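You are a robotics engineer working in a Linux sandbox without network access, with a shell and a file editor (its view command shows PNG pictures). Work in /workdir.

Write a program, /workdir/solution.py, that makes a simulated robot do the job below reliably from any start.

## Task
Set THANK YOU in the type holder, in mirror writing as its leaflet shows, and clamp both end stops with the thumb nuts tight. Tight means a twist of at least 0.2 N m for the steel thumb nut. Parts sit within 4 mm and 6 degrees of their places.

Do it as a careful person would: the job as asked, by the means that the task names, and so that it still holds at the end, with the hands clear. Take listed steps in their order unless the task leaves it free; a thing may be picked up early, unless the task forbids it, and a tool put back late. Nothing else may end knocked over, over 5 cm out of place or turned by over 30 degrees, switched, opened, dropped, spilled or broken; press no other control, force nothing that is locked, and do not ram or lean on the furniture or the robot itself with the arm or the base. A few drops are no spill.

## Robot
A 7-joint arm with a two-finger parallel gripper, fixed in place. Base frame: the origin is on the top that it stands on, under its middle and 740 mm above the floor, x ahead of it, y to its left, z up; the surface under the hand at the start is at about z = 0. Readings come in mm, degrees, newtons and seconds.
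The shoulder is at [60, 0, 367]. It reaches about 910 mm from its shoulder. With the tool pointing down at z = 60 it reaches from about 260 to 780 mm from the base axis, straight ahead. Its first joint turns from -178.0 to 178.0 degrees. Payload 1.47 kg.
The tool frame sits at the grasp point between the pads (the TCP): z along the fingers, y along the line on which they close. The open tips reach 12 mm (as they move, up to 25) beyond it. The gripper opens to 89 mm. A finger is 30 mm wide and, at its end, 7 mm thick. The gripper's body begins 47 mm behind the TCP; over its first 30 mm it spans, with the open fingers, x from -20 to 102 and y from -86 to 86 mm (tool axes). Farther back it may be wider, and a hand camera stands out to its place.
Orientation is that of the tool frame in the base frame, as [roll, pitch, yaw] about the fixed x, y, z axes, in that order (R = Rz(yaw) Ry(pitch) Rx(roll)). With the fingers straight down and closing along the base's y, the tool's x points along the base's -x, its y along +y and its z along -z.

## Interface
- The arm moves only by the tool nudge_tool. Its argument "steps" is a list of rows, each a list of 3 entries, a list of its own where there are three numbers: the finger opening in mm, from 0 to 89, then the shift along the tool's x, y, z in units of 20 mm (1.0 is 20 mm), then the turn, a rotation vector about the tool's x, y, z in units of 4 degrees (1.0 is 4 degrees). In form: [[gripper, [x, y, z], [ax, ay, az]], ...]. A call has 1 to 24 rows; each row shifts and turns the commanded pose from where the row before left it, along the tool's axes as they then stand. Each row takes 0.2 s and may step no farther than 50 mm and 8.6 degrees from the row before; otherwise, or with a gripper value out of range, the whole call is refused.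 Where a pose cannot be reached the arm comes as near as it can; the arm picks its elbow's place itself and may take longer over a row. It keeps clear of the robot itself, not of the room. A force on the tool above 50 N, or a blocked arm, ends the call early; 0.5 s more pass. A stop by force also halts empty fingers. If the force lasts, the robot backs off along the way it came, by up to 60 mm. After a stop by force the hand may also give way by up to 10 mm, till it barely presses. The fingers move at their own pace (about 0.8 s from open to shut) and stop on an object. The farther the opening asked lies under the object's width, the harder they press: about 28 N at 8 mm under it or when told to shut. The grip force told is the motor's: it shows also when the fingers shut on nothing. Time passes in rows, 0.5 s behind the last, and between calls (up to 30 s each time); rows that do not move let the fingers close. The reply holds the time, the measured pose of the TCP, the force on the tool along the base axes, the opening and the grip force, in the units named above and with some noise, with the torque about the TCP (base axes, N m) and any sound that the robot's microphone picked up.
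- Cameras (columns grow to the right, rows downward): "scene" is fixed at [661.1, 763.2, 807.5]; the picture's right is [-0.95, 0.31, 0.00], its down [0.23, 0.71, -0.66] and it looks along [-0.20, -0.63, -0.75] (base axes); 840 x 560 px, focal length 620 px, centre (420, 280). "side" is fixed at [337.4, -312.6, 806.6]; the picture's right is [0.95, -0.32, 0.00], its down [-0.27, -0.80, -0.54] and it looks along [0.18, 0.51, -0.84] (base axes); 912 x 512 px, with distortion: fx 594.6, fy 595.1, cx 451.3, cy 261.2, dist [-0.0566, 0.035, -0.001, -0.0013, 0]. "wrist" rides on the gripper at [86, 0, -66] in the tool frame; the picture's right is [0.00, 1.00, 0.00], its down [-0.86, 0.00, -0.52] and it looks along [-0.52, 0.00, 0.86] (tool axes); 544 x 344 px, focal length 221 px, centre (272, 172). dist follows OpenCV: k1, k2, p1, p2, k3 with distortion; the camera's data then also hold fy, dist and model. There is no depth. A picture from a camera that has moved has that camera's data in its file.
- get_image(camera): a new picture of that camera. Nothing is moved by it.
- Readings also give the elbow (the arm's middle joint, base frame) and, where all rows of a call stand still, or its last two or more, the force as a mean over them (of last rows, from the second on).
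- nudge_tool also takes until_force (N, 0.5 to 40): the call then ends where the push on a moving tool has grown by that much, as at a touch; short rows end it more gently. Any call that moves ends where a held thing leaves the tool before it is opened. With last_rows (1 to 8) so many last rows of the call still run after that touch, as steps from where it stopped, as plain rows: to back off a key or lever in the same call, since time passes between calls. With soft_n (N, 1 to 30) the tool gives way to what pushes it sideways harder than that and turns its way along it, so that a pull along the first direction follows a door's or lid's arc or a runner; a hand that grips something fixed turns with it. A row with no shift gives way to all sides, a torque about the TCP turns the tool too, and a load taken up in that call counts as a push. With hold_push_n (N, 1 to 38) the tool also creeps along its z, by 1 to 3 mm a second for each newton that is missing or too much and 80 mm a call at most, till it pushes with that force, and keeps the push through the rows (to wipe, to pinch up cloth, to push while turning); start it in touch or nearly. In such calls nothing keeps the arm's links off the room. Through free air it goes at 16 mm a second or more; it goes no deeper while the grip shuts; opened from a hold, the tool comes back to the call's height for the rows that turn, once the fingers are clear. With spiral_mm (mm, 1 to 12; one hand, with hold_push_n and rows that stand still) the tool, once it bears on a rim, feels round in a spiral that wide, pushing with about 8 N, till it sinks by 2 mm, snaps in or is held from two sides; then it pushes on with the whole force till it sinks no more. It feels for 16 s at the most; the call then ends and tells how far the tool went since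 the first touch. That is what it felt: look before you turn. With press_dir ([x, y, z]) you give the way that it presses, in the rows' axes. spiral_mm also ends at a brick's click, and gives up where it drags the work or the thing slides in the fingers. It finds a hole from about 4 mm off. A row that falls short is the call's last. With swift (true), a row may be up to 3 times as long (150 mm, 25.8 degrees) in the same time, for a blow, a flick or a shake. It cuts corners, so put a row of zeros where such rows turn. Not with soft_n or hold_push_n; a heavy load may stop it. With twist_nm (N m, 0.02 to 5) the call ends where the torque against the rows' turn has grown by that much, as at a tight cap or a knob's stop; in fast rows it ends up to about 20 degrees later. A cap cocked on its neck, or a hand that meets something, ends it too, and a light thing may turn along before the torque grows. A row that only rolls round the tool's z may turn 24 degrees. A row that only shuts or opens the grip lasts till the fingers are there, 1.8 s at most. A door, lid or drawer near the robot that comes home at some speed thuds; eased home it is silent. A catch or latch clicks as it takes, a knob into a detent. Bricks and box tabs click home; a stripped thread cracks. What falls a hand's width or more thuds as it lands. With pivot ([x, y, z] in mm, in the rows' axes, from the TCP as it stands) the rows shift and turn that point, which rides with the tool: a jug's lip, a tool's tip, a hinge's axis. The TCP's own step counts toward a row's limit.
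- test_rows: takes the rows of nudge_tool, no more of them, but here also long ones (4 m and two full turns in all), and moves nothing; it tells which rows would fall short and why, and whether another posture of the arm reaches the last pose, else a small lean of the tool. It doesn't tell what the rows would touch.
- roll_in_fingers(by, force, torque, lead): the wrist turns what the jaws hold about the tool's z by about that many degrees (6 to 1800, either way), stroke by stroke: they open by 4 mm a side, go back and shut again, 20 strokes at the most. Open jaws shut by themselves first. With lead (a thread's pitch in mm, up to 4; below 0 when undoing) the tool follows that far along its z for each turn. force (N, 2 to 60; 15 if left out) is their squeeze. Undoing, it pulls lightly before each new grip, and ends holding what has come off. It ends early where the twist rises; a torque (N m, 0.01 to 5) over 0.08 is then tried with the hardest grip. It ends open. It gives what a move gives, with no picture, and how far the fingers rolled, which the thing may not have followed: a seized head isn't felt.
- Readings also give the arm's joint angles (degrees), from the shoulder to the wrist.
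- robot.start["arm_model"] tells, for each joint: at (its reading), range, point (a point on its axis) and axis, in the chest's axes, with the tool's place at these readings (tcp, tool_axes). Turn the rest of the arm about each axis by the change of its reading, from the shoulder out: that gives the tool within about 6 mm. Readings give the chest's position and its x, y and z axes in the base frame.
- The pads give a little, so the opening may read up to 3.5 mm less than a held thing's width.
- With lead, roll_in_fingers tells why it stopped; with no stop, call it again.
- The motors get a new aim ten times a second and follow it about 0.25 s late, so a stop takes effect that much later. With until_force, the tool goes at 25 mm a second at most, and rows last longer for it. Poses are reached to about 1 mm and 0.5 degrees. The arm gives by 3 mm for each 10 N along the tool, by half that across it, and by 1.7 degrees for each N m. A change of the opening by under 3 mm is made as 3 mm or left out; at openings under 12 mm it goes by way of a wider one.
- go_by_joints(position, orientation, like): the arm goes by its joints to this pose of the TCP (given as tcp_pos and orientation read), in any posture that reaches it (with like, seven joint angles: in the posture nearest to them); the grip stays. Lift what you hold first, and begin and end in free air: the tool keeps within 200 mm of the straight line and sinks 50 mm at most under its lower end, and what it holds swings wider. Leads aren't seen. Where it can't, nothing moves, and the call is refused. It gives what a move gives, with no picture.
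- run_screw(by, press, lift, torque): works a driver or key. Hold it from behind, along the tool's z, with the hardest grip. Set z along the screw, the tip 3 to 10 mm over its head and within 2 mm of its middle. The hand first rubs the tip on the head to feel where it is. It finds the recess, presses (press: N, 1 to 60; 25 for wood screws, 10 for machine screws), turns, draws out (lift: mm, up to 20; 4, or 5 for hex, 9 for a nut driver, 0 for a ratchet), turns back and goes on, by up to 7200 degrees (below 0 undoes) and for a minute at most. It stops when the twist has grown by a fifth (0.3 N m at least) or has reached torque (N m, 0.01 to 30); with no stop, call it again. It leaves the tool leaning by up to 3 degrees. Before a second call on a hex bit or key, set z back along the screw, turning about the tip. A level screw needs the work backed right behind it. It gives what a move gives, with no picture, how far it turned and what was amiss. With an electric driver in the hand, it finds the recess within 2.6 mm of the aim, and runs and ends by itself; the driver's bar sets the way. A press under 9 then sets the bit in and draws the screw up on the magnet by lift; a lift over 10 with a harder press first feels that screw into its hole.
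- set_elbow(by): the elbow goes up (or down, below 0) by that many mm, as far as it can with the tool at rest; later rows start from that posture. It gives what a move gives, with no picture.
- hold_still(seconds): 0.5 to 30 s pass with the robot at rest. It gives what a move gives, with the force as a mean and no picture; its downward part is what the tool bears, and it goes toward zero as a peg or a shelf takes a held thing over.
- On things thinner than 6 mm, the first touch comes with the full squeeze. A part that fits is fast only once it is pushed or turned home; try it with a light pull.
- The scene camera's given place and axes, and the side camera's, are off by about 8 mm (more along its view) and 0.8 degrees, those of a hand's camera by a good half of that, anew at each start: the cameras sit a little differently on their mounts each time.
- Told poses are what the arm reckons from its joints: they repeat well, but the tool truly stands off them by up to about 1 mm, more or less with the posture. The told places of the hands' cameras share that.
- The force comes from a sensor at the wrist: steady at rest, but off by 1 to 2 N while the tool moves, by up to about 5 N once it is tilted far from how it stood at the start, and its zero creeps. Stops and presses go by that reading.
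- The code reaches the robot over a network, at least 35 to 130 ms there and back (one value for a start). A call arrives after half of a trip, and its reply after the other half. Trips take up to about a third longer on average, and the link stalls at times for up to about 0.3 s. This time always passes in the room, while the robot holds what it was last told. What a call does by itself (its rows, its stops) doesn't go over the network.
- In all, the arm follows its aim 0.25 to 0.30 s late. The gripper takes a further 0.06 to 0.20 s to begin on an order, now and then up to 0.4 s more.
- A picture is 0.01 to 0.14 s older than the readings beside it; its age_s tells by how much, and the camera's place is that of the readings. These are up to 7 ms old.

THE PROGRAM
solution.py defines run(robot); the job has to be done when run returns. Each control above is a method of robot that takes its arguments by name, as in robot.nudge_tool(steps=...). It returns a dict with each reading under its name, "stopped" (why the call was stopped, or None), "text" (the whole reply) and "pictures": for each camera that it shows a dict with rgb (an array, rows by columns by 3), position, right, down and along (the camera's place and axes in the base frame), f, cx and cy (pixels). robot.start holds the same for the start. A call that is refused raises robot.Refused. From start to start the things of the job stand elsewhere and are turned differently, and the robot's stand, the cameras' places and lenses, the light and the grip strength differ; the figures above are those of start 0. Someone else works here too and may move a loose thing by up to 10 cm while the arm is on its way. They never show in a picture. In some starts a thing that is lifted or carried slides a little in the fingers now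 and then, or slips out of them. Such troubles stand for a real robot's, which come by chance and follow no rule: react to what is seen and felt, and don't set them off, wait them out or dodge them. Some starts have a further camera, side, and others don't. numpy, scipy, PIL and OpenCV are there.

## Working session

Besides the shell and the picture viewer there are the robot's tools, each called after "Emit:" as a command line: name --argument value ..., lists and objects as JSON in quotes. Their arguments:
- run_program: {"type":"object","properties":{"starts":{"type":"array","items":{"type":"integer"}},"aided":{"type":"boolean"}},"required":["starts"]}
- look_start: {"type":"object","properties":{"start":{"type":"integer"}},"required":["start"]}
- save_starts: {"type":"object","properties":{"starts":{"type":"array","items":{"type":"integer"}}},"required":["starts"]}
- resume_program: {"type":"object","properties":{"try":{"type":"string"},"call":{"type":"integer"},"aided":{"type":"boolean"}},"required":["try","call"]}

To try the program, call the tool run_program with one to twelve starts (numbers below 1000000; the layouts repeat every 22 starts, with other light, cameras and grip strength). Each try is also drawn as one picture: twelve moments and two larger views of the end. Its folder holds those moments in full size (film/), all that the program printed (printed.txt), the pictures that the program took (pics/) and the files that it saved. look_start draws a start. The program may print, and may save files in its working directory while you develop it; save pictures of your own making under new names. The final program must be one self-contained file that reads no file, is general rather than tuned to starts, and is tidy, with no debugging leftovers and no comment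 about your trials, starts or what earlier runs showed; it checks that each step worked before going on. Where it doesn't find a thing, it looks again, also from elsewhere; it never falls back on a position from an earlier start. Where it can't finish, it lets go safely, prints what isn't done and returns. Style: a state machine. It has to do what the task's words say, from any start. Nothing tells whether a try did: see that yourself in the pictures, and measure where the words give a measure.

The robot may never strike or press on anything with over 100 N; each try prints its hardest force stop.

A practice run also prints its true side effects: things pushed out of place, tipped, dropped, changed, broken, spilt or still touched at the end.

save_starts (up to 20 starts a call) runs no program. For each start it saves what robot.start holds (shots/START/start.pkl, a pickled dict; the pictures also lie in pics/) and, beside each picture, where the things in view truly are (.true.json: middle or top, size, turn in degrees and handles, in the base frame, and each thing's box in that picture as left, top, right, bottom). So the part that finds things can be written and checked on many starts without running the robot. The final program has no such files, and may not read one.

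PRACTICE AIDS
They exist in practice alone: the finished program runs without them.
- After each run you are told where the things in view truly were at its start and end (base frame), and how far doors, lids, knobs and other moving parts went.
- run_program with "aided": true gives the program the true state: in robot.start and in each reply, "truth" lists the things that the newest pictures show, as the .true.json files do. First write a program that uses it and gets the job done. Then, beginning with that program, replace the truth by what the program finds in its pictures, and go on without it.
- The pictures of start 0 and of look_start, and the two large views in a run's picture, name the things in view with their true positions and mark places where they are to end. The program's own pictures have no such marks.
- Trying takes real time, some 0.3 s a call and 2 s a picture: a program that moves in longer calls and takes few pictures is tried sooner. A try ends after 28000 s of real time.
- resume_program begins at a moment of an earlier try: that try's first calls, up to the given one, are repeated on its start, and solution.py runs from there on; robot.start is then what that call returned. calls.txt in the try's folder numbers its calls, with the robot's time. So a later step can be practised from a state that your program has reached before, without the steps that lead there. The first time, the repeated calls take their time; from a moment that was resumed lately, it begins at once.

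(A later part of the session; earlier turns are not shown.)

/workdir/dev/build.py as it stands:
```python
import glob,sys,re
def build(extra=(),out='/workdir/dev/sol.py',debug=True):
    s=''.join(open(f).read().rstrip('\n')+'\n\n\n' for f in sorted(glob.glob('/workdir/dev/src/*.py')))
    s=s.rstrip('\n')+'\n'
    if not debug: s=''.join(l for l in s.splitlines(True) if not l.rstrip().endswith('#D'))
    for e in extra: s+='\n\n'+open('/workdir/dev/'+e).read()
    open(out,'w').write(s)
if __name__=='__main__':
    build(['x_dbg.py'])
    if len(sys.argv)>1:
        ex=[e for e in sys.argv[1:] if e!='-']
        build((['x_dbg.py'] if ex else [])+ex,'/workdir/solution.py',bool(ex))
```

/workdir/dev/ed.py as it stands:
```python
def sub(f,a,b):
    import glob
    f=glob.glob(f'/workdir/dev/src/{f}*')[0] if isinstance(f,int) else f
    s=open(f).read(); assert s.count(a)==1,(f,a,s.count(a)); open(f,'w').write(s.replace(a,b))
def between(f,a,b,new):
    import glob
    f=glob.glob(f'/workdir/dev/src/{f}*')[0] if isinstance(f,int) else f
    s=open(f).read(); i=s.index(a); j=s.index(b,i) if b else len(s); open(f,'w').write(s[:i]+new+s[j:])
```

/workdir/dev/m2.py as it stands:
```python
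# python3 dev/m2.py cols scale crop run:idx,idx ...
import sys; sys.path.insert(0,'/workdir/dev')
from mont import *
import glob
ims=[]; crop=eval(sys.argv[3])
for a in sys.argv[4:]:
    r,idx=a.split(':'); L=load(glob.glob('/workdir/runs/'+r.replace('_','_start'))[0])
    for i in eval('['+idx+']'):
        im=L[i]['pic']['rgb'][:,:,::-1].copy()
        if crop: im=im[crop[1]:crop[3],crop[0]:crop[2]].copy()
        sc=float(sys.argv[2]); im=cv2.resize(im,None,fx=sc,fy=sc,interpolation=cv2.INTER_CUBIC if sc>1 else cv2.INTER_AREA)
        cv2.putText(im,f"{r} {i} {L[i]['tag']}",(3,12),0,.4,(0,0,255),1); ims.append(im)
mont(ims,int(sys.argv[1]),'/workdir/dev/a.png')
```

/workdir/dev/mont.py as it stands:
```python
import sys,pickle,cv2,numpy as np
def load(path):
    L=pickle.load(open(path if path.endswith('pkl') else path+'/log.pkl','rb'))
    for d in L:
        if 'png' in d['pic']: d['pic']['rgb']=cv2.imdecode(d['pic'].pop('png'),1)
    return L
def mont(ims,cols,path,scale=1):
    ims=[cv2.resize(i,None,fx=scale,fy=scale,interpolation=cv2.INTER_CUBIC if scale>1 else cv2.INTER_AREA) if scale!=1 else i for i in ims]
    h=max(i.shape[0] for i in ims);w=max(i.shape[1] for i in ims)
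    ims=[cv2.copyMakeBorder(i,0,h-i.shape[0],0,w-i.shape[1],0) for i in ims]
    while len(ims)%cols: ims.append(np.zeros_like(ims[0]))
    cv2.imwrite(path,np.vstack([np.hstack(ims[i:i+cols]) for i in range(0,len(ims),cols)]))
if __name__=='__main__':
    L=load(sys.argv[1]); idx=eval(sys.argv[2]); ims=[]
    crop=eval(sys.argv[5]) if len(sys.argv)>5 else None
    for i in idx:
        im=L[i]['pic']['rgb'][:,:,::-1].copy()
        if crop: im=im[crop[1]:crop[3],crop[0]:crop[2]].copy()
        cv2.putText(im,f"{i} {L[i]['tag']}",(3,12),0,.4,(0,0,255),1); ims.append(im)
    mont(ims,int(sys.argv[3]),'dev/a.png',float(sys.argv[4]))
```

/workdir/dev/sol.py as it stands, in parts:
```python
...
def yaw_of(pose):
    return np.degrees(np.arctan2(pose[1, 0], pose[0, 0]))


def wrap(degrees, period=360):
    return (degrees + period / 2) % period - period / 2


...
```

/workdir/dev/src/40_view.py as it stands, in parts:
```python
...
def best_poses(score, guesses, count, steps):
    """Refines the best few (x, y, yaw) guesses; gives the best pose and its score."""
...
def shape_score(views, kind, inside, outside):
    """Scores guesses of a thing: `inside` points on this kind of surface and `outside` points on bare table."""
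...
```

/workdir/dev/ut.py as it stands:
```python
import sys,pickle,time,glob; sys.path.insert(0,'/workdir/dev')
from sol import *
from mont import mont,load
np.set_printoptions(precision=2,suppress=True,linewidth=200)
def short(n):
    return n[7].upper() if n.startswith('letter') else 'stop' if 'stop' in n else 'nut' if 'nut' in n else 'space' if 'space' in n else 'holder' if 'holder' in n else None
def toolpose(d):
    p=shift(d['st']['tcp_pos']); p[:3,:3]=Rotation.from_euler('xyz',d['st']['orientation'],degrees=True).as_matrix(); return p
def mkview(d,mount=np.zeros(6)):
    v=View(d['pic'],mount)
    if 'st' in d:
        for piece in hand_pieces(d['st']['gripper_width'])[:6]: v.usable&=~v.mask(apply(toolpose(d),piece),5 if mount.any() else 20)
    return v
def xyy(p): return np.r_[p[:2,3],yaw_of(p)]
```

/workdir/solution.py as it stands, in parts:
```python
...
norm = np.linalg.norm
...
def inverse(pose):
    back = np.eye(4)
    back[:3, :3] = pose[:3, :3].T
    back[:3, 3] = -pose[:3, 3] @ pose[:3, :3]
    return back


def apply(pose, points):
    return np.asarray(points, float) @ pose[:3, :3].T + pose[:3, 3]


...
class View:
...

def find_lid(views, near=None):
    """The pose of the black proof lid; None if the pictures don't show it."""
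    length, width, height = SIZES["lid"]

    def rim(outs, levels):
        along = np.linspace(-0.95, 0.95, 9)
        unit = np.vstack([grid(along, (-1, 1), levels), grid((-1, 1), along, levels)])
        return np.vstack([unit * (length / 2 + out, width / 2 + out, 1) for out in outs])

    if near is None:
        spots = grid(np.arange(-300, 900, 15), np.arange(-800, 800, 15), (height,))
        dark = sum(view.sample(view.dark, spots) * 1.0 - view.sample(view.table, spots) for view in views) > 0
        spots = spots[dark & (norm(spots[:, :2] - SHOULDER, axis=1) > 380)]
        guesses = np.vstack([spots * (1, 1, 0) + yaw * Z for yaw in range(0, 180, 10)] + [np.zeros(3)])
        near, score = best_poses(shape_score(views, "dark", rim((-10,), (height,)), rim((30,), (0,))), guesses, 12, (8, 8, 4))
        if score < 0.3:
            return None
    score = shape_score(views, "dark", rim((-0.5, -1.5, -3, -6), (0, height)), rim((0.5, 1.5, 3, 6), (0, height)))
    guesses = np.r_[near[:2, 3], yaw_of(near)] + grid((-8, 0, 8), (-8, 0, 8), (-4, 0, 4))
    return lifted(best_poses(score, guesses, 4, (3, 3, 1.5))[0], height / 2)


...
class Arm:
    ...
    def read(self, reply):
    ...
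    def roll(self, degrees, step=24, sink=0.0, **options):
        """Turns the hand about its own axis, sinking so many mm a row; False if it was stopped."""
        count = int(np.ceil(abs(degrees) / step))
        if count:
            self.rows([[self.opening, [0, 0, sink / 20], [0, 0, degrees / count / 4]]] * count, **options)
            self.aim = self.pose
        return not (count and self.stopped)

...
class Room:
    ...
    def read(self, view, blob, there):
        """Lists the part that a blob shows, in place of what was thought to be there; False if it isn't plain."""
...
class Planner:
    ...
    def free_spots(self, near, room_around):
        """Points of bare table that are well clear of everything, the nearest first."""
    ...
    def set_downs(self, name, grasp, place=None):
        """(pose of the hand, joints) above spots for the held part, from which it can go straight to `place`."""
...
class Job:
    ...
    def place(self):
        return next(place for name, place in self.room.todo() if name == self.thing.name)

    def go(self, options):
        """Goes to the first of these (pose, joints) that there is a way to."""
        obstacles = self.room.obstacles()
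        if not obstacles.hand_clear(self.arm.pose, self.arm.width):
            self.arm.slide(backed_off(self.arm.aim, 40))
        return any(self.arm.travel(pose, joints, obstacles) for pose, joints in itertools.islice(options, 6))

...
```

```bash
cd /workdir/dev; cat src/50_shapes.py src/55_fallen.py src/65_room.py
```

```text
# ---------------------------------------------------------------- measuring parts

@functools.lru_cache(maxsize=None)
def glyph_image(name, blur):
    """The letter's face at 10 pixels a mm, with its middle at (150, 150)."""
    image = np.zeros((301, 301), np.float32)
    outlines = [[pair.split(",") for pair in outline.split()] for outline in GLYPHS[name].split("|")]
    cv2.fillPoly(image, [np.array(outline).astype(np.int32) + 150 for outline in outlines], 1)
    return cv2.GaussianBlur(image, (0, 0), blur)


def soft(depth):
    """How much of a pixel is covered that lies this many pixels inside an edge."""
    return 0.5 + 0.5 * np.tanh(depth / 0.9)


def grown(mask, pixels):
    return cv2.dilate(mask.astype(np.uint8), np.ones((2 * pixels + 1,) * 2)) > 0


def spun(pose, degrees):
    """The pose turned about the vertical through it."""
    return shift(pose[:3, 3]) @ turn(Z, degrees) @ shift(-pose[:3, 3]) @ pose


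class Patch:
    """Some pixels of a picture, to which a part is fitted: it is drawn in free colours among the known solids."""

    CHANNELS = np.array([[0.12, 1.0, 0.3], [0.12, -0.82, 0.3], [0.12, 0.0, -0.6]], np.float32)

    def __init__(self, view, mask, solids=()):
        self.view = view
        rows, columns = (index[::len(index) // 2500 + 1] for index in np.nonzero(mask & view.usable))
        self.pixels = np.c_[columns, rows].astype(float)
        colours = view.rgb @ self.CHANNELS
        self.colours = colours[rows, columns]
        rays = np.c_[(self.pixels - view.middle) / view.focal, np.ones(len(rows))] @ view.pose[:3, :3].T
        self.rays = rays / norm(rays, axis=1, keepdims=True)
        self.ramps = ((self.pixels - self.pixels.mean(0)) / 20).T
        self.floor = view.place - self.rays * view.place[2] / np.minimum(self.rays[:, 2:], -0.01)

        # What lies round the patch, shadows and all, is carried on into it.
        around = np.dstack([colours, np.ones(mask.shape, np.float32)]) * (~mask & view.usable)[..., None]
        around = (cv2.GaussianBlur(around, (19, 19), 3) + 1e-3 * cv2.blur(around, (61, 61)))[rows, columns]
        backdrop = [np.ones(len(rows)), *(around[:, :3] / (around[:, 3:] + 1e-12) / 20).T, *self.ramps]
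        drawn = [entry for entry in (self.draw(*solid) for solid in solids) if entry[0].sum() > 10]
        self.depth = np.full(len(rows), np.inf)
        for cover, layers, depth in drawn:
            shows = np.prod([1 - other * (nearer < depth) for other, _, nearer in drawn], axis=0)
            backdrop += [layer * shows for layer in layers if layer @ shows > 5]
            self.depth = np.where(cover > 0.5, np.minimum(self.depth, depth), self.depth)
        self.backdrop = np.array(backdrop)
        self.contrast = norm(self.unexplained(self.backdrop))

    def unexplained(self, design):
        colours = np.linalg.solve(design @ design.T + 0.01 * np.eye(len(design)), design @ self.colours)
        return (self.colours - design.T @ colours).ravel()

    def cover_by(self, pose, points):
        """The pixels' cover by the outline of a convex cloud of points."""
        corners = self.view.project(apply(pose, points))
        corners = corners[cv2.convexHull(corners.astype(np.float32), returnPoints=False)[:, 0]]
        inward = (np.roll(corners, -1, 0) - corners)[:, ::-1] * (-1, 1)
        inward /= norm(inward, axis=1, keepdims=True) + 1e-9
        return soft((self.pixels @ inward.T - (corners * inward).sum(1)).min(1))

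    def draw_nut(self, pose, eye):
        """The pixels' cover by the nut's rim, by the wall of its collar, and by its flats."""
        radius, _, top = np.array(SIZES["nut"]) / 2
        under = COLLAR_HEIGHT - top
        disc = self.cover_by(pose, circles(radius, under, top))
        face = self.cover_by(pose, circles(radius - 0.4, top if eye[2] > top else under)) * (not under <= eye[2] <= top)
        collar = self.cover_by(pose, circles(COLLAR_RADIUS, -top, under)) * (1 - disc * (eye[2] > under))
        foot = self.cover_by(pose, circles(COLLAR_RADIUS, -top)) * (eye[2] < -top)
        return [(disc - face) * (1 - collar), collar - foot, face * (1 - collar) + foot]

    def draw(self, name, pose):
        """The pixels' cover by a solid, by each of its faces (largest first) and marks, and its distance."""
        half = np.array(SIZES[name]) / 2
        eye, rays = apply(inverse(pose), self.view.place), self.rays @ pose[:3, :3] + 1e-9
        scale = self.view.focal / norm(eye)
        depth = ((-np.sign(rays) * half - eye) / rays).max(1)
        on_top = eye[:2] + rays[:, :2] * (np.sign(eye[2]) * half[2] - eye[2]) / rays[:, 2:]
        if name == "nut":
            faces = self.draw_nut(pose, eye)
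        else:
            drop = RELIEF * Z / 2 * (name in GLYPHS)
            faces = [np.zeros(len(rays))] if (abs(eye) <= half).all() else []
            for axis in np.nonzero(abs(eye) > half)[0]:
                sights = FACE_CORNERS[axis, eye[axis] > 0] * (half - drop) - drop - eye
                inward = np.cross(sights[[1, 2, 3, 0]], sights)
                faces.append(soft(rays @ (inward.T * self.view.focal / norm(inward, axis=1))).prod(1))
        layers = sorted(faces, key=lambda cover: -cover.sum())
        if name in ("nut", "stop") and abs(eye[2]) > half[2]:
            hole = (STOP_HOLE * (name == "stop"), 0)
            layers.append(soft((HOLE_RADIUS - norm(on_top - hole, axis=1)) * scale))
        if name in GLYPHS:
            places = np.clip(on_top[None] * 10 + 150, 0, 300).astype(np.float32)
            glyph = cv2.remap(glyph_image(name, round(7 / scale) + 1), places, None, cv2.INTER_LINEAR)[0]
            layers.append((faces[-1] - glyph) * (eye[2] > half[2]))
        return sum(faces), layers, depth

    def errors(self, name, pose):
        cover, layers, depth = self.draw(name, pose)
        shows = soft(self.depth + 3 - depth)
        behind = 1 - cover * shows
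        floor = abs(apply(inverse(pose), self.floor))
        if name == "nut":
            floor = np.c_[norm(floor[:, :2], axis=1), 0 * floor[:, 1], floor[:, 2]]
        shadow = np.exp(-norm(np.maximum(floor - np.array(SIZES[name]) / 2, 0), axis=1) / 4)
        design = [self.backdrop * behind, shadow * behind, np.array(layers) * shows, self.ramps * layers[0] * shows]
        # The ground round a raised letter is black, not brass.
        ground = np.maximum(layers[-1], 0) * shows * (name in GLYPHS)
        too_yellow = max(0, ground @ (self.colours[:, 2] - 22)) / np.sqrt(ground.sum() + 1)
        return np.append(self.unexplained(np.vstack(design)), too_yellow)


FACE_CORNERS = {(axis, side > 0): np.roll([(side, a, b * side) for a, b in ((1, 1), (-1, 1), (-1, -1), (1, -1))], axis, 1)
                for axis in range(3) for side in (1, -1)}


def misfit(patches, name, pose):
    """What share of the patches' contrast a part leaves unexplained."""
    return norm([norm(patch.errors(name, pose)) for patch in patches]) / norm([patch.contrast for patch in patches])


def fit(patches, name, posed, freedoms, rounds=6):
    """The misfit and the pose of the best among posed(values), from values of zero on."""
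    def errors_at(values):
        pose = posed(values)
        return np.concatenate([patch.errors(name, pose) for patch in patches])

    values = np.zeros(freedoms)
    errors = errors_at(values)
    for _ in range(rounds):
        slopes = np.array([errors_at(values + 0.1 * unit) - errors for unit in np.eye(freedoms)]) / 0.1
        step = -np.linalg.solve(slopes @ slopes.T + 60 * np.eye(freedoms), slopes @ errors)
        errors, values = min(((errors_at(tried), tried) for tried in (values + step, values + 2.5 * step)),
                             key=lambda entry: norm(entry[0]))
        if norm(step) < 0.03:
            break
    return norm(errors) / norm([patch.contrast for patch in patches]), posed(values)


def settle(patches, name, pose):
    """Fits a part that may be shifted and turned on its support."""
    turns = name != "nut" or abs(pose[2, 2]) < 0.9
    return fit(patches, name, lambda v: shift(v[0], v[1], 0) @ spun(pose, 2 * v[2] * turns), 3)


def upright_types(patches, names, middle):
    """The (misfit, pose, name) of the likeliest among these types, standing with their middle about here."""
    guesses = [(name, flat(*middle[:2], yaw, middle[2])) for name in names for yaw in range(0, 360, 15)]
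    likeliest = sorted(guesses, key=lambda guess: misfit(patches, *guess))[:8]
    return [(*settle(patches, name, pose), name) for name, pose in likeliest]


def recognise(patch):
    """The (misfit, pose, name) of each reading of a patch as an upright part, best first."""
    view, middle = patch.view, patch.pixels.mean(0)
    readings = upright_types([patch], GLYPHS, view.point_at(middle, TYPE_HEIGHT / 2))
    for name, yaws in (("nut", (0,)), ("stop", range(0, 180, 12)), ("space", range(0, 180, 15))):
        height = SIZES[name][2]
        guesses = [flat(*view.point_at(middle, height * share)[:2], yaw, height / 2)
                   for share in (0.5, 0.75, 1) for yaw in yaws]
        readings.append((*settle([patch], name, min(guesses, key=lambda pose: misfit([patch], name, pose))), name))
        if name == "stop":
            readings.append((*settle([patch], name, spun(readings[-1][1], 180)), name))
    return sorted(readings, key=lambda entry: entry[0])


def likeness(view, name, pose):
    """How well the picture shows the top of a part within 3 mm of this pose, 1 at best."""
    width, depth, height = SIZES[name]
    top = grid(np.linspace(-0.45, 0.45, 17) * width, np.linspace(-0.45, 0.45, 17) * depth, (height / 2,))
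    if name == "stop":
        # Its inner half alone: the nut covers the rest.
        return view.sample(view.black, apply(pose, top * (0.35, 0.7, 1) - 14 * X)).mean()
    if name not in GLYPHS:
        return view.sample(view.grey if name == "nut" else view.brass, apply(pose, top * (0.7, 0.7, 1))).mean()
    face = glyph_image(name, 5)[tuple((top[:, 1::-1] * 10 + 150).astype(int).T)]
    seen = [view.sample(view.rgb[..., 0], apply(pose, top + offset))
            for offset in grid(np.arange(-3, 3.1, 0.5), np.arange(-2, 2.1, 0.5), (0,))]
    return max(np.corrcoef(face, values + 1e-3 * top[:, 0])[0, 1] for values in seen)


def blobs(view, pixels):
    """(mask, place on the table) of each lump among these pixels that is about as large as a part."""
    solid = (pixels & view.usable).astype(np.uint8)
    for operation in (cv2.MORPH_CLOSE, cv2.MORPH_OPEN):
        solid = cv2.morphologyEx(solid, operation, np.ones((3, 3)))
    count, labels, stats, middles = cv2.connectedComponentsWithStats(solid)
    inside = cv2.distanceTransform(solid, cv2.DIST_L2, 3)
    for label in range(1, count):
        spot = view.point_at(middles[label], 10)
        depth = (spot - view.place) @ view.pose[:3, 2]
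        area = stats[label, cv2.CC_STAT_AREA] * (depth / view.focal) ** 2 * depth / norm(spot - view.place)
        if 100 < area < 3500 and stats[label, cv2.CC_STAT_AREA] > 25:
            if inside[labels == label].max() * depth / view.focal > 4:
                yield labels == label, spot


def lying(name, pose):
    """The pose tipped onto the nearest face, on the table."""
    axis = abs(pose[2, :3]).argmax()
    up = pose[:3, axis] * np.sign(pose[2, axis])
    level = shift(pose[:2, 3], SIZES[name][axis] / 2)
    level[:3, :3] = Rotation.align_vectors([Z], [up])[0].as_matrix() @ pose[:3, :3]
    return level


def tumbled(pose, values):
    """The pose shifted, and turned about its middle, by six values."""
    moved = shift(pose[:3, 3] + values[:3])
    moved[:3, :3] = Rotation.from_rotvec(4 * values[3:], degrees=True).as_matrix() @ pose[:3, :3]
    return moved


def turned_over(pose, rotations):
    for rotation in rotations.as_matrix():
        other = pose.copy()
        other[:3, :3] = pose[:3, :3] @ rotation
        yield other


def locate(patches, name, spot):
    """The misfit and the pose of a part that lies near a point, any way up."""
    def best(poses, count):
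        return sorted(poses, key=lambda pose: misfit(patches, name, pose))[:count]

    def refined(poses, rounds):
        found = [fit(patches, name, functools.partial(tumbled, pose), 6, rounds) for pose in poses]
        return sorted(found, key=lambda entry: entry[0])

    def guesses(point):
        level = [spun(pose, yaw) for pose in turned_over(shift(point), quarter_turns) for yaw in range(0, 90, 15)]
        return best(level, 5) + best(turned_over(shift(point), Rotation.random(200, random_state=1)), 3)

    quarter_turns = Rotation.create_group("O")
    found = refined(guesses(spot), 5)
    found = refined([found[0][1], *guesses(found[0][1][:3, 3])], 5)
    found = refined(turned_over(found[0][1], quarter_turns), 2)
    score, pose = refined([pose for _, pose in found[:4]], 8)[0]
    rests = []
    if name == "nut":
        # It is round, so its y may as well be level; and it shows so little contrast that all its rests are tried.
        pose = pose @ turn(Z, np.degrees(np.arctan2(pose[2, 1], pose[2, 0])))
        on_rim = (lying(name, flat(*pose[:2, 3], yaw) @ turn(Y, 90)) for yaw in range(0, 360, 15))
        rests = [rest @ turn(X, flip) for rest in [flat(*pose[:2, 3]), *best(on_rim, 3)] for flip in (0, 180)]
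    level_score, level = min((settle(patches, name, lying(name, rest)) for rest in [pose, *rests]),
                             key=lambda entry: entry[0])
    tipped = lying(name, pose)
    if level_score < 1.12 * score or norm(turn_between(pose, tipped)) < 10 and abs(pose - tipped)[2, 3] < 4:
        score, pose = level_score, level
    return score, pose @ turn(X, 180 * (name in EITHER_WAY_UP and pose[2, 2] < 0))


def has_slid(before, pixels, after):
    """True if the edges within these pixels have moved between two pictures from the hand."""
    first, second = (np.sqrt(norm(cv2.Sobel(cv2.GaussianBlur(np.sqrt(view.rgb), (0, 0), 0.8), cv2.CV_32F, 0, 1), axis=2))
                     for view in (before, after))
    rows, columns = np.nonzero(pixels & before.usable)
    match = {by: np.corrcoef(first[rows, columns], second[rows + by, columns])[0, 1] for by in range(-15, 16)}
    moved = max(match, key=match.get)
    dbg('  slide', moved, match[moved])  #D
    return abs(moved) > 1 or match[moved] < 0.5
# ---------------------------------------------------------------- what is known of the table

GOOD_FIT = dict.fromkeys(GLYPHS, 0.42) | dict(space=0.36, stop=0.6, nut=0.6)
FAIR_FIT = 0.75


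class Room:
    def __init__(self):
        self.leaflet = None
        self.holder = None
        self.lid = None
        self.things = []
        self.built = []
        self.heights = np.zeros((MAP_CELLS, MAP_CELLS), np.float32)
        self.bounds = np.full(MAP_CELLS ** 2, 280, np.float32)

    def todo(self):
        return list(jobs())[len(self.built):]

    def missing(self):
        """The names of the parts that are still needed and aren't listed."""
        needed = collections.Counter(name for name, _ in self.todo())
        return list(needed - collections.Counter(thing.name for thing in self.things))

    def elsewhere(self, pose):
        """The names of the brass parts, each the only one of its kind, that are known to be well away from a pose."""
        away = [thing.name for thing in self.things if gap(thing.pose, pose) > 45]
        return set(BRASS).intersection(away + [name for name, _ in self.built])

    def strike(self, thing):
        self.things = [other for other in self.things if other is not thing]

    def enter(self, name, pose):
        """Lists a part, in place of what was thought to be there and of where it was thought to be."""
        self.things = [thing for thing in self.things if gap(thing.pose, pose) > (13 if thing.name else 25)
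                       and not (thing.name == name and name in BRASS)] + [Thing(name, pose)]

    def fixed(self):
        """(name, pose) of the holder's pieces and of what has been set in it."""
        return [] if self.holder is None else [(name, self.holder @ at) for name, at in HOLDER_PIECES + self.built]

    def lids(self, name="lid"):
        return [] if self.lid is None else [(name, self.lid)]

    def loose(self):
        return [(thing.name, thing.pose) for thing in self.things if thing.name] + self.lids()

    def solids(self, but=None):
        """(name, pose) of all that is known in detail, except for the part that stands at the pose `but`."""
        return [(name, pose) for name, pose in self.fixed() + self.loose()
                if but is None or name not in PARTS or norm((pose - but)[:3, 3]) > 6]

    def over_holder(self, pose, margin=0):
        return (abs((inverse(self.holder) @ pose)[:2, 3]) < np.array(HOLDER_SIZE[:2]) / 2 + margin).all()

    def obstacles(self, solids=None):
        """What the hand must not touch; of the known solids all, or those given."""
        length, width = LEAFLET_SIZE
        blocks = [block(self.leaflet @ LEAFLET_FACE @ shift(length / 2, 0, -15), (length, width, 30), 10),
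                  block(self.leaflet @ shift(700, 0, 500), (1000, 4000, 2000), 5)]
        blocks += [block(flat(*thing.pose[:2, 3]), (0, 0, 10), 20) for thing in self.things if thing.name is None]
        blocks += [block(pose, SIZES[name], 2) for name, pose in (self.solids() if solids is None else solids)]
        return Obstacles(blocks, self.heights)

    def map_clutter(self, views):
        """Bounds the height of all large things without a model: there is nothing where bare table shows through."""
        axis = (np.arange(MAP_CELLS) - MAP_CELLS // 2) * MAP_CELL
        cells = grid(axis, axis, (0,))
        for level in (200, 150, 110, 80, 55, 30, 0):
            through = sum(view.sample(view.table, cells + level * Z) for view in views) > 0
            self.bounds[through] = np.minimum(self.bounds[through], level)
        known = [(self.holder, (170, 70)), (self.leaflet @ shift(50, 0, 0), (100, 240)), (shift(0, 40, 0), (190, 225))]
        for pose, half in known + [(pose, (140, 105)) for _, pose in self.lids()]:
            self.bounds[(abs(apply(inverse(pose), cells)[:, :2]) < half).all(1)] = 0
        self.heights = cv2.morphologyEx(self.bounds.reshape(MAP_CELLS, -1), cv2.MORPH_OPEN, np.ones((7, 7)))

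    def measure(self, view, name, pose):
        """The misfit and the pose of a part that should stand about at `pose`."""
        pixels = view.mask(apply(pose, body(name)), 5)
        if (pixels & view.usable).sum() < 200:
            return np.inf, pose
        return settle([Patch(view, pixels, self.solids(but=pose))], name, pose)

    def shows(self, views, name, place):
        """True if one of the pictures shows the part in this place in the holder."""
        return any(likeness(view, name, self.holder @ place) > (0.68 if name in GLYPHS else 0.5) for view in views)

    def offset_of(self, views, name, place):
        """How far along the channel from its place a part stands, in steps of 5 mm; None if it isn't seen there."""
        offsets = (0,) if name in ("stop", "nut") else sorted(range(-25, 26, 5), key=abs)
        return next((x for x in offsets if self.shows(views, name, place @ shift(x, 0, 0))), None)

    def forget_gone(self, view):
        """Strikes off the things in whose place the picture shows bare table."""
        probes = grid((-3, 3), (-3, 3), (0, 5))
        self.things = [thing for thing in self.things if not view.sample(view.table, thing.pose[:3, 3] + probes).all()]

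    def notice(self, view):
        """Brings the list of upright loose things up to date with a picture."""
        self.forget_gone(view)
        holder = view.covered(self.fixed() + self.lids(), 3)
        for blob, spot in blobs(view, ~view.table & ~holder):
            halo = grown(blob, 2)
            if (norm(spot[:2] - SHOULDER) > 900 or self.heights[map_cells(spot[None])] > 0
                    or (halo & ~view.usable).any() or halo[[0, -1]].any() or halo[:, [0, -1]].any()):
                continue
            there = [thing for thing in self.things if view.sample(halo, thing.pose[:3, 3])]
            distance = norm(spot - view.place)
            plain = distance < 250 and view.place[2] > 0.62 * distance
            if plain and not any(thing.name for thing in there) and self.read(view, blob, there):
                continue
            if not there and (view.brass[blob].mean() > 0.5 or not (halo & holder).any()):
                self.things.append(Thing(None, shift(spot)))

    def read(self, view, blob, there):
        """Lists the part that a blob shows, in place of what was thought to be there; False if it isn't plain."""
        readings = recognise(Patch(view, grown(blob, 4), self.solids()))
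        score, pose, name = readings[0]
        rival = min(entry[0] for entry in readings if entry[2] != name)
        dbg('    read', name, pose, score, rival)  #D
        if score > GOOD_FIT[name] or rival < 1.15 * score or name in self.elsewhere(pose):
            return False
        self.things = [thing for thing in self.things if thing not in there]
        self.enter(name, pose)
        return True

    def strays(self, view, name):
        """The pixels of lumps in the part's colour that nothing known accounts for."""
        solids, (length, width) = self.solids(), LEAFLET_SIZE
        parts = view.covered([solid for solid in solids if solid[0] in PARTS], 3)
        line = view.covered([solid for solid in solids if solid[0] in BRASS], -2)
        holder, lid = view.covered(self.fixed(), 2), view.covered(self.lids(), 3)
        face = grid(np.linspace(0, length, 12), np.linspace(-width / 2, width / 2, 12), (0,))
        hidden = parts.copy()
        for points in (apply(self.leaflet @ LEAFLET_FACE, face), PLATE_POINTS, FOOT_POINTS):
            hidden |= view.mask(points, 4)
        if name in BRASS:
            odd = grown(view.brass, 2) & ~view.table & ~hidden & ~view.covered(self.lids("lettering"), 0)
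        elif name == "stop":
            odd = np.where(holder, view.black, view.dark) & ~grown(view.brass, 4) & (line | ~hidden & ~lid)
        else:
            odd = np.where(lid | line, view.grey & ~view.dark, ~view.table & ~view.brass & ~hidden & ~holder)
        ground = np.pad((view.table | holder | parts | lid) & view.usable, 6)
        found = np.zeros_like(odd)
        for blob, _ in blobs(view, odd):
            if ground[grown(np.pad(blob, 6), 6) & ~grown(np.pad(blob, 6), 2)].mean() > 0.45:
                found |= blob
        return found

    def find_strays(self, views, name, near, reach, berth=0):
        """Points within reach, and so many map cells off all clutter, at which a stray part shows; the surest first."""
        across = np.arange(-reach, reach, 2 + reach / 100)
        points = grid(across + near[0], across + near[1], (7, 12, 18, 25, 32, 40, 50))
        points = points[~grown(self.heights > 0, berth)[map_cells(points)]
                        & (apply(inverse(self.leaflet), points)[:, 0] < 200)]
        votes, found = np.zeros(len(points)), []
        for view in views:
            blur = 6 * view.focal / view.place[2]
            votes += view.sample(cv2.GaussianBlur(self.strays(view, name).astype(np.float32), (0, 0), blur), points)
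        while len(found) < 3 and (votes > 0.55).any():
            found.append(points[votes.argmax()])
            dbg('  stray', found[-1], votes.max())  #D
            votes[norm(points - found[-1], axis=1) < 55] = 0
        return found

    def patches_round(self, views, name, spot):
        """The pieces of these pictures in which a part near this point would show."""
        ball = spot + (norm(SIZES[name]) / 2 + 4) * Rotation.create_group("I").apply((0.36, 0.48, 0.8))
        masks = [(view, view.mask(ball)) for view in views]
        return [Patch(view, mask, self.solids()) for view, mask in masks if (mask & view.usable).sum() > 300]

    def examine(self, views, name, spot):
        """The name and the pose of the part that lies near a point, any way up: the one sought, or one much like it."""
        for _ in range(2):
            patches = self.patches_round(views, name, spot)
            if not patches:
                return None, None
            score, pose = locate(patches, name, spot)
            dbg('! examined', name, pose, pose[2, :3], score, len(views))  #D
            spot, off_centre = pose[:3, 3], norm(pose[:3, 3] - spot)
            if off_centre < 10:
                break
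        if name in BRASS:
            foot = apply(pose, body(name))[:, 2].min()
            letters = sorted(set(GLYPHS) - self.elsewhere(pose))
            others = sorted(set(self.missing()).intersection(BRASS) - {name})
            rivals = upright_types(patches, letters, np.r_[spot[:2], foot * (foot > 6) + TYPE_HEIGHT / 2])
            rivals += [(*locate(patches, other, spot), other) for other in others]
            rival = min(rivals, key=lambda entry: entry[0], default=(np.inf,))
            if rival[0] < 0.85 * score:
                dbg('! rather', rival[2], rival[1], rival[0])  #D
                score, pose, name = rival
        propped = not clear_of(apply(pose, body(name, 5)), [block(at, SIZES[other], 6) for other, at in self.solids()])
        plausible = propped or np.allclose(pose, lying(name, pose), atol=0.1)
        by_clutter = grown(self.heights > 0, 4)[map_cells(pose[None, :3, 3])].any()
        return (name, pose) if plausible and score < (GOOD_FIT[name] if by_clutter else FAIR_FIT) else (None, None)
```

```bash
cd /workdir; wc solution.py; awk 'length>120{print FILENAME": "FNR": "length}' solution.py; grep -n "dbg\|#D\|STATE\|truth\|open(" solution.py; python3 - <<'E'
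import ast,re,collections
src=open('/workdir/solution.py').read(); t=ast.parse(src)
words=collections.Counter(re.findall(r'[A-Za-z_]\w*',src))
for n in ast.walk(t):
    if isinstance(n,(ast.FunctionDef,ast.ClassDef)) and words[n.name]<2: print('unused def',n.name)
    if isinstance(n,ast.Name) and isinstance(n.ctx,ast.Store) and words[n.id]<2: print('unused name',n.id,n.lineno)
    if isinstance(n,ast.Attribute) and isinstance(n.ctx,ast.Store) and words[n.attr]<2: print('unused attr',n.attr,n.lineno)
for f in ast.walk(t):
    if isinstance(f,ast.FunctionDef):
        st={n.id for n in ast.walk(f) if isinstance(n,ast.Name) and isinstance(n.ctx,ast.Store)}|{a.arg for a in f.args.args}
        ld={n.id for n in ast.walk(f) if isinstance(n,ast.Name) and isinstance(n.ctx,ast.Load)}
        u=st-ld-{'_','self'}
        if u: print('unused local',f.name,u)
print(len(re.findall(r'\n\n\n\n',src)))
E
```

```text
 1960 12023 99167 solution.py
solution.py: 462: 126
solution.py: 489: 121
solution.py: 697: 122
solution.py: 839: 121
solution.py: 1409: 122
solution.py: 1421: 123
solution.py: 1714: 121
solution.py: 1793: 122
0
```

```bash
cd /workdir; for n in 462 489 697 839 1409 1421 1714 1793; do sed -n "${n}p" solution.py; done; grep -n "for _ in range(18)" -A6 solution.py
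```

```text
        near, score = best_poses(shape_score(views, "dark", rim((-10,), (height,)), rim((30,), (0,))), guesses, 12, (8, 8, 4))
    """Those points of a thing near which `layer` falls off `inner` pixels among `plain` ones; its pixels and normals."""
FACE_CORNERS = {(axis, side > 0): np.roll([(side, a, b * side) for a, b in ((1, 1), (-1, 1), (-1, -1), (1, -1))], axis, 1)
    first, second = (np.sqrt(norm(cv2.Sobel(cv2.GaussianBlur(np.sqrt(view.rgb), (0, 0), 0.8), cv2.CV_32F, 0, 1), axis=2))
        spots = itertools.chain(*(itertools.islice(self.free_spots(self.arm.pose, room), 0, 180, 3) for room in (55, 38)))
        """Ways to draw the holder by its walls to where it can be worked on: (tool pose, its end, joints); least first."""
            self.thing = max(in_the_way, key=lambda thing: (inverse(self.room.holder) @ thing.pose)[:3, 3] @ (-1, 0, 30))
        if not any(self.go(self.planner.set_downs(self.thing.name, self.grasp, place)) for place in (self.place(), None)):
1882:        for _ in range(18):
1883-            self.regrip_nut()
1884-            if not self.arm.roll(STROKE, sink=0.1, twist_nm=0.12):
1885-                return self.tighten
1886-        self.let_go()
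1887-        return self.setback("a nut does not take its thread", self.search)
1888-
```

```bash
cd /workdir/dev; python3 - <<'E'
from ed import *
sub(40,'''        near, score = best_poses(shape_score(views, "dark", rim((-10,), (height,)), rim((30,), (0,))), guesses, 12, (8, 8, 4))
''','''        rough = shape_score(views, "dark", rim((-10,), (height,)), rim((30,), (0,)))
        near, score = best_poses(rough, guesses, 12, (8, 8, 4))
''') if 'find_lid' in open('src/40_view.py').read() else sub(45,'''        near, score = best_poses(shape_score(views, "dark", rim((-10,), (height,)), rim((30,), (0,))), guesses, 12, (8, 8, 4))
''','''        rough = shape_score(views, "dark", rim((-10,), (height,)), rim((30,), (0,)))
        near, score = best_poses(rough, guesses, 12, (8, 8, 4))
''')
sub(45,'''"""Those points of a thing near which `layer` falls off `inner` pixels among `plain` ones; its pixels and normals."""''',
 '''"""(points, pixels, normals) of a thing's rim: where `layer` falls off `inner` pixels among `plain` ones."""''')
sub(50,'''FACE_CORNERS = {(axis, side > 0): np.roll([(side, a, b * side) for a, b in ((1, 1), (-1, 1), (-1, -1), (1, -1))], axis, 1)
                for axis in range(3) for side in (1, -1)}


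''','')
sub(50,'''@functools.lru_cache(maxsize=None)
def glyph_image''','''SQUARE = ((1, 1), (-1, 1), (-1, -1), (1, -1))
FACE_CORNERS = {(axis, side > 0): np.roll([(side, a, b * side) for a, b in SQUARE], axis, 1)
                for axis in range(3) for side in (1, -1)}


@functools.lru_cache(maxsize=None)
def glyph_image''')
sub(55,'''    first, second = (np.sqrt(norm(cv2.Sobel(cv2.GaussianBlur(np.sqrt(view.rgb), (0, 0), 0.8), cv2.CV_32F, 0, 1), axis=2))
                     for view in (before, after))
''','''    smooth = (cv2.GaussianBlur(np.sqrt(view.rgb), (0, 0), 0.8) for view in (before, after))
    first, second = (np.sqrt(norm(cv2.Sobel(image, cv2.CV_32F, 0, 1), axis=2)) for image in smooth)
''')
sub(70,'''        spots = itertools.chain(*(itertools.islice(self.free_spots(self.arm.pose, room), 0, 180, 3) for room in (55, 38)))
        for spot in spots:
''','''        spots = (itertools.islice(self.free_spots(self.arm.pose, room), 0, 180, 3) for room in (55, 38))
        for spot in itertools.chain(*spots):
''')
sub(70,'''"""Ways to draw the holder by its walls to where it can be worked on: (tool pose, its end, joints); least first."""''',
'''"""(tool pose, its end, joints) to draw the holder by its walls to where it can be worked on; least first."""''')
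sub(80,'''            self.thing = max(in_the_way, key=lambda thing: (inverse(self.room.holder) @ thing.pose)[:3, 3] @ (-1, 0, 30))
''','''            frame = inverse(self.room.holder)
            self.thing = max(in_the_way, key=lambda thing: apply(frame, thing.pose[:3, 3]) @ (-1, 0, 30))
''')
sub(80,'''        if not any(self.go(self.planner.set_downs(self.thing.name, self.grasp, place)) for place in (self.place(), None)):
''','''        choices = (self.planner.set_downs(self.thing.name, self.grasp, place) for place in (self.place(), None))
        if not any(map(self.go, choices)):
''')
E
python3 build.py -; awk 'length>120{print FILENAME": "FNR": "length}' ../solution.py; python3 build.py x_tap.py
```

```text
(no output)
```

Emit:
run_program --starts '[110]' --aided true

```text
start 110: the program ran to its end; ended at 769 s after 536 calls; force stops 0; side effects: none; picture: runs/053_start110/film.png
truly, at the start (base frame, mm): type holder middle [488.0, 149.0, 19.0], turned -135.0 degrees; letter t type middle [531.0, 395.0, 12.0], turned -9.0 degrees; letter h type middle [483.0, 33.0, 12.0], turned -2.0 degrees; letter a type middle [734.0, 136.0, 12.0], turned -179.0 degrees; letter n type middle [380.0, -83.0, 12.0], turned -70.0 degrees; letter k type middle [759.0, 396.0, 12.0], turned 148.0 degrees; brass space middle [468.0, -121.0, 10.0], turned -105.0 degrees; letter y type middle [394.0, 149.0, 12.0], turned -142.0 degrees; letter o type middle [246.0, 58.0, 12.0], turned 156.0 degrees; letter u type middle [473.0, 246.0, 12.0], turned 45.0 degrees; black end stop middle [560.0, 92.0, 8.0], turned -41.0 degrees; black end stop middle [539.0, 12.0, 8.0], turned 38.0 degrees; steel thumb nut middle [635.0, 235.0, 7.0], turned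 177.0 degrees; steel thumb nut middle [441.0, -9.0, 7.0], turned 17.0 degrees; letter v type middle [276.0, -7.0, 12.0], turned -135.0 degrees
truly, at the end (base frame, mm): type holder middle [488.0, 149.0, 19.0], turned -135.0 degrees; letter t type middle [537.0, 197.0, 32.0], turned 46.0 degrees; letter h type middle [525.0, 186.0, 32.0], turned 46.0 degrees; letter a type middle [513.0, 173.0, 32.0], turned 46.0 degrees; letter n type middle [500.0, 161.0, 32.0], turned 46.0 degrees; letter k type middle [488.0, 149.0, 32.0], turned 46.0 degrees; brass space middle [477.0, 137.0, 30.0], turned -135.0 degrees; letter y type middle [466.0, 126.0, 32.0], turned 46.0 degrees; letter o type middle [453.0, 113.0, 32.0], turned -134.0 degrees; letter u type middle [440.0, 100.0, 32.0], turned 46.0 degrees; black end stop middle [561.0, 222.0, 19.0], turned 46.0 degrees; black end stop middle [415.0, 76.0, 19.0], turned -135.0 degrees; steel thumb nut middle [407.0, 67.0, 33.0], turned 89.0 degrees; steel thumb nut middle [569.0, 230.0, 33.0], turned 170.0 degrees; letter v type middle [276.0, -7.0, 12.0], turned -135.0 degrees; letter e type middle [696.0, 315.0, 12.0], turned -132.0 degrees
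THANK YOU is set and both end stops are clamped.
0 T is no longer where it was seen; 7 O has slid in fingers; 10 holder is not where it was; 11 holder is not where it was
```

```bash
cd /workdir; cat dev/sm.py; ls shots shots/0 shots/0/pics start0/pics; python3 - <<'E'
import json,glob
for s in range(22):
    seen={}
    for f in glob.glob(f'/workdir/shots/{s}/pics/*.true.json'):
        d=json.load(open(f))
        for t in (d if isinstance(d,list) else d.get('things',[])):
            seen[t['name']]=t
    h=seen.get('type holder'); l=seen.get('type leaflet')
    print(s,h and (h.get('middle'),h.get('turn')), l and (l.get('middle'),l.get('turn')))
print(json.dumps(d)[:1500])
E
```

```text
# summary of the end state of runs from the logged truth
from ut import *
for r in sys.argv[1:]:
  for folder in sorted(glob.glob('/workdir/runs/'+r+'*')):
    L=pickle.load(open(folder+'/log.pkl','rb')); last={}; nuts=[]
    d=L[-1]; T=d['truth'] or []
    h=[t for t in T if short(t['name'])=='holder']
    if not h: print(folder,'no holder'); continue
    H=d['holder']; out=[]; worst=0
    Ht=flat(*h[0]['centre'][:2],h[0]['yaw']); Ht=Ht@turn(Z,180*(Ht[:3,0]@H[:3,0]<0))
    for name,place in jobs():
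        p=Ht@place; ts=[t for t in T if short(t['name'])==name]
        if not ts: out.append(name+':unseen'); continue
        t=min(ts,key=lambda t:norm(t['centre']-p[:3,3])); e=apply(inverse(p),t['centre']); y=wrap(t['yaw']-yaw_of(p),180 if name in TWO_WAY else 360)*(name!='nut')
        worst=max(worst,norm(e))
        if norm(e)>2.6 or abs(y)>4 or t['tilt']>4 and t['tilt']<176: out.append(f"{name}:{e.round(1)},{y:.0f},{t['tilt']}")
    print(folder.split('/')[-1],'worst %.1f'%worst,*out)
shots:
0
1
10
1000
1001
11
12
13
14
15
16
17
18
19
2
20
2013
21
22
3
3001
4
4005
43
5
5002
6
6003
7
7007
8
9

shots/0:
pics
start.pkl

shots/0/pics:
000_scene.json
000_scene.png
000_scene.true.json
000_side.json
000_side.png
000_side.true.json
000_wrist.json
000_wrist.png
000_wrist.true.json

start0/pics:
000_scene.json
000_scene.png
000_side.json
000_side.png
000_wrist.json
000_wrist.png
0 (None, None) None
1 (None, None) None
2 (None, None) None
3 (None, None) (None, None)
4 (None, None) (None, None)
5 (None, None) (None, None)
6 (None, None) None
7 (None, None) None
8 (None, None) (None, None)
9 (None, None) (None, None)
10 (None, None) (None, None)
11 (None, None) None
12 (None, None) None
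13 (None, None) (None, None)
14 (None, None) (None, None)
15 (None, None) (None, None)
16 (None, None) (None, None)
17 (None, None) None
18 (None, None) None
19 (None, None) (None, None)
20 (None, None) None
21 (None, None) None
{"time_s": 0.0, "things": [{"name": "type holder", "centre": [117.0, 264.0, 19.0], "size": [265.0, 68.0, 37.0], "yaw": -169.0, "tilt": 0, "foot_top_z": [0.0, 37.0], "box": [387, 304, 582, 382]}, {"name": "letter t type", "centre": [419.0, 578.0, 12.0], "size": [16.0, 21.0, 23.0], "yaw": -4.0, "tilt": 0, "foot_top_z": [0.0, 23.0], "box": [149, 390, 174, 416]}, {"name": "letter h type", "centre": [362.0, 224.0, 12.0], "size": [16.0, 21.0, 23.0], "yaw": -87.0, "tilt": 0, "foot_top_z": [0.0, 23.0], "box": [347, 261, 364, 281]}, {"name": "letter a type", "centre": [216.0, 622.0, 12.0], "size": [18.0, 21.0, 23.0], "yaw": 120.0, "tilt": 0, "foot_top_z": [0.0, 23.0], "box": [250, 484, 274, 509]}, {"name": "letter n type", "centre": [444.0, -56.0, 12.0], "size": [16.0, 21.0, 23.0], "yaw": -75.0, "tilt": 0, "foot_top_z": [0.0, 23.0], "box": [397, 172, 410, 188]}, {"name": "letter k type", "centre": [360.0, 610.0, 12.0], "size": [18.0, 21.0, 23.0], "yaw": -124.0, "tilt": 0, "foot_top_z": [0.0, 23.0], "box": [166, 424, 188, 452]}, {"name": "brass space", "centre": [291.0, 66.0, 10.0], "size": [14.0, 21.0, 19.0], "yaw": -180.0, "tilt": 0, "foot_top_z": [0.0, 19.0], "box": [437, 226, 450, 244]}, {"name": "letter y type", "centre": [163.0, 423.0, 12.0], "size": [17.0, 21.0, 23.0], "yaw": -8.0, "tilt": 0, "foot_top_z": [0.0, 23.0], "box": [386, 387, 407, 413]}, {"name": "letter o type", "centre": [487.0, 105.0, 12.0], "size": [18.0, 21.0, 23.0], "yaw": 119.0, "tilt": 0, "foot_top_z": [0.0, 2
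```

```bash
cd /workdir; python3 - <<'E'
import json,glob
import numpy as np
for s in range(22):
    seen={}
    for f in glob.glob(f'/workdir/shots/{s}/pics/*.true.json'):
        d=json.load(open(f))
        for t in d['things']:
            seen[t['name']]=t
    h=seen.get('type holder'); l=seen.get('type leaflet')
    print(s,h and (h['centre'],h['yaw']), l and (l['centre'],l['yaw']), list(d.keys()), sorted({k for t in seen.values() for k in t}))
E
python3 - <<'E'
import pickle,glob,sys
sys.path.insert(0,'/workdir/dev')
from ut import *
for folder in sorted(glob.glob('/workdir/runs/04[012]*')):
    L=pickle.load(open(folder+'/log.pkl','rb')); d=L[-1]; T=d['truth'] or []
    h=[t for t in T if short(t['name'])=='holder']
    if h: print(folder[-12:], h[0]['yaw'], round(yaw_of(d['holder'])), round(wrap(h[0]['yaw']-yaw_of(d['holder']))), round(wrap(yaw_of(d['holder'])-yaw_of(d['leaflet']))))
E
```

```text
0 ([488.0, 149.0, 19.0], -135.0) None ['time_s', 'things'] ['box', 'centre', 'foot_top_z', 'name', 'size', 'tilt', 'yaw']
1 ([198.0, 399.0, 19.0], 159.0) None ['time_s', 'things'] ['box', 'centre', 'foot_top_z', 'name', 'size', 'tilt', 'yaw']
2 ([123.0, 350.0, 19.0], -30.0) None ['time_s', 'things'] ['box', 'centre', 'foot_top_z', 'name', 'size', 'tilt', 'yaw']
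3 ([190.0, 350.0, 19.0], -90.0) ([498.0, 330.0, 133.0], -92.0) ['time_s', 'things'] ['box', 'centre', 'foot_top_z', 'name', 'size', 'tilt', 'yaw']
4 ([240.0, -141.0, 19.0], -114.0) ([262.0, -528.0, 133.0], -179.0) ['time_s', 'things'] ['box', 'centre', 'foot_top_z', 'name', 'size', 'tilt', 'yaw']
5 ([358.0, 41.0, 19.0], -143.0) ([620.0, -111.0, 133.0], -139.0) ['time_s', 'things'] ['box', 'centre', 'foot_top_z', 'name', 'size', 'tilt', 'yaw']
6 ([88.0, 366.0, 19.0], -6.0) None ['time_s', 'things'] ['box', 'centre', 'foot_top_z', 'name', 'size', 'tilt', 'yaw']
7 ([108.0, 438.0, 19.0], -80.0) None ['time_s', 'things'] ['box', 'centre', 'foot_top_z', 'name', 'size', 'tilt', 'yaw']
8 ([222.0, 350.0, 19.0], 85.0) ([517.0, 427.0, 133.0], -91.0) ['time_s', 'things'] ['box', 'centre', 'foot_top_z', 'name', 'size', 'tilt', 'yaw']
9 ([245.0, 318.0, 19.0], 85.0) ([570.0, 273.0, 133.0], -89.0) ['time_s', 'things'] ['box', 'centre', 'foot_top_z', 'name', 'size', 'tilt', 'yaw']
10 ([240.0, 300.0, 19.0], -90.0) ([569.0, 285.0, 133.0], -88.0) ['time_s', 'things'] ['box', 'centre', 'foot_top_z', 'name', 'size', 'tilt', 'yaw']
11 ([346.0, 78.0, 19.0], -135.0) None ['time_s', 'things'] ['box', 'centre', 'foot_top_z', 'name', 'size', 'tilt', 'yaw']
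12 ([240.0, 300.0, 19.0], -90.0) None ['time_s', 'things'] ['box', 'centre', 'foot_top_z', 'name', 'size', 'tilt', 'yaw']
13 ([176.0, 327.0, 19.0], -169.0) ([571.0, 285.0, 133.0], -92.0) ['time_s', 'things'] ['box', 'centre', 'foot_top_z', 'name', 'size', 'tilt', 'yaw']
14 ([189.0, 282.0, 19.0], 148.0) ([556.0, 309.0, 133.0], -89.0) ['time_s', 'things'] ['box', 'centre', 'foot_top_z', 'name', 'size', 'tilt', 'yaw']
15 ([306.0, 88.0, 19.0], -60.0) ([662.0, -139.0, 133.0], -137.0) ['time_s', 'things'] ['box', 'centre', 'foot_top_z', 'name', 'size', 'tilt', 'yaw']
16 ([142.0, 453.0, 19.0], -77.0) ([559.0, 362.0, 133.0], -90.0) ['time_s', 'things'] ['box', 'centre', 'foot_top_z', 'name', 'size', 'tilt', 'yaw']
17 ([266.0, 376.0, 19.0], 85.0) None ['time_s', 'things'] ['box', 'centre', 'foot_top_z', 'name', 'size', 'tilt', 'yaw']
18 ([143.0, 324.0, 19.0], -49.0) None ['time_s', 'things'] ['box', 'centre', 'foot_top_z', 'name', 'size', 'tilt', 'yaw']
19 ([417.0, 78.0, 19.0], -135.0) ([682.0, -85.0, 133.0], -139.0) ['time_s', 'things'] ['box', 'centre', 'foot_top_z', 'name', 'size', 'tilt', 'yaw']
20 ([133.0, 424.0, 19.0], -14.0) None ['time_s', 'things'] ['box', 'centre', 'foot_top_z', 'name', 'size', 'tilt', 'yaw']
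21 ([117.0, 264.0, 19.0], -169.0) None ['time_s', 'things'] ['box', 'centre', 'foot_top_z', 'name', 'size', 'tilt', 'yaw']
/040_start66 -135.0 45 180 87
/040_start67 159.0 159 0 158
/040_start68 -30.0 150 180 147
/040_start69 -85.0 96 179 97
/040_start70 -114.0 67 179 156
/040_start71 -138.0 42 -180 91
/040_start72 -6.0 174 -180 176
/040_start73 -80.0 100 -180 104
/040_start74 85.0 85 0 86
/040_start75 85.0 85 0 85
/040_start76 -90.0 90 180 88
/040_start77 -130.0 51 179 97
/041_start78 -90.0 90 -180 87
/042_start79 -169.0 11 -180 13
/042_start80 148.0 148 0 147
/042_start81 -60.0 120 -180 168
/042_start82 -77.0 103 180 103
/042_start83 85.0 85 0 83
/042_start84 -49.0 131 -180 130
/042_start85 -135.0 45 180 94
/042_start86 -15.0 166 179 163
/042_start87 -173.0 7 180 6
```

View /workdir/start0/pics/000_scene.png

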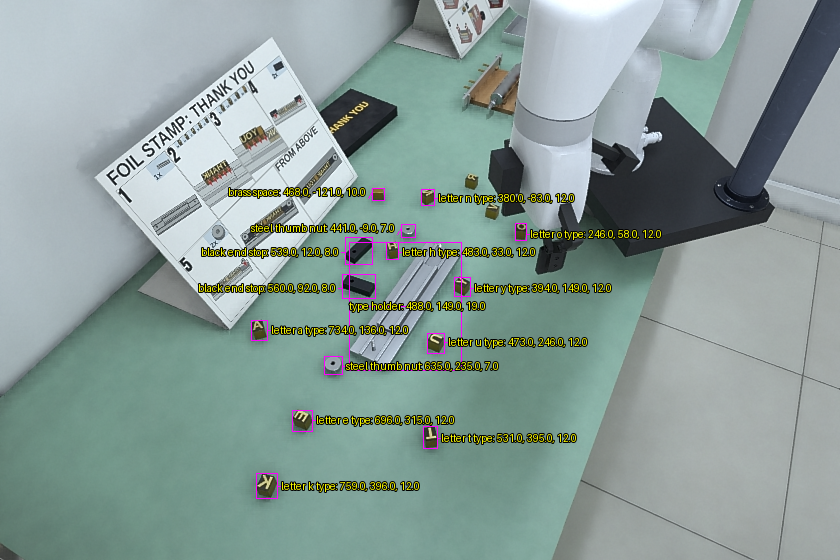

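```bash
cd /workdir/dev; grep -n "pic\|^[a-z]" ../runs/053_start110/dbg.txt | head -24 | cut -c1-80; python3 m2.py 2 1.6 None 053_110:6,7,8,9
```

```text
1:survey None <204.7 332.4 291.3|179.9>
2:  pic 0 call 3
4:  pic 1 call 5
5:  pic 2 call 7
6:  pic 3 call 9
7:  pic 4 call 11
8:  pic 5 call 13
10:calibrate None <184.1 -400.8 329.9|17.1>
11:  pic 6 call 16
12:  pic 7 call 18
13:  pic 8 call 20
14:  pic 9 call 22
17:inspect None <540.7 131.4 136.4|-110.1>
24:  pic 10 call 24
25:inspect None <555.9 41.0 105.5|-120.1>
28:  pic 11 call 26
29:inspect None <498.0 -104.2 106.0|-150.1>
33:  pic 12 call 28
34:inspect None <315.3 -103.5 106.1|180.0>
39:  pic 13 call 30
40:inspect None <604.1 253.3 105.5|-30.0>
44:  pic 14 call 32
45:inspect None <497.1 396.5 105.5|-0.1>
48:  pic 15 call 34
```

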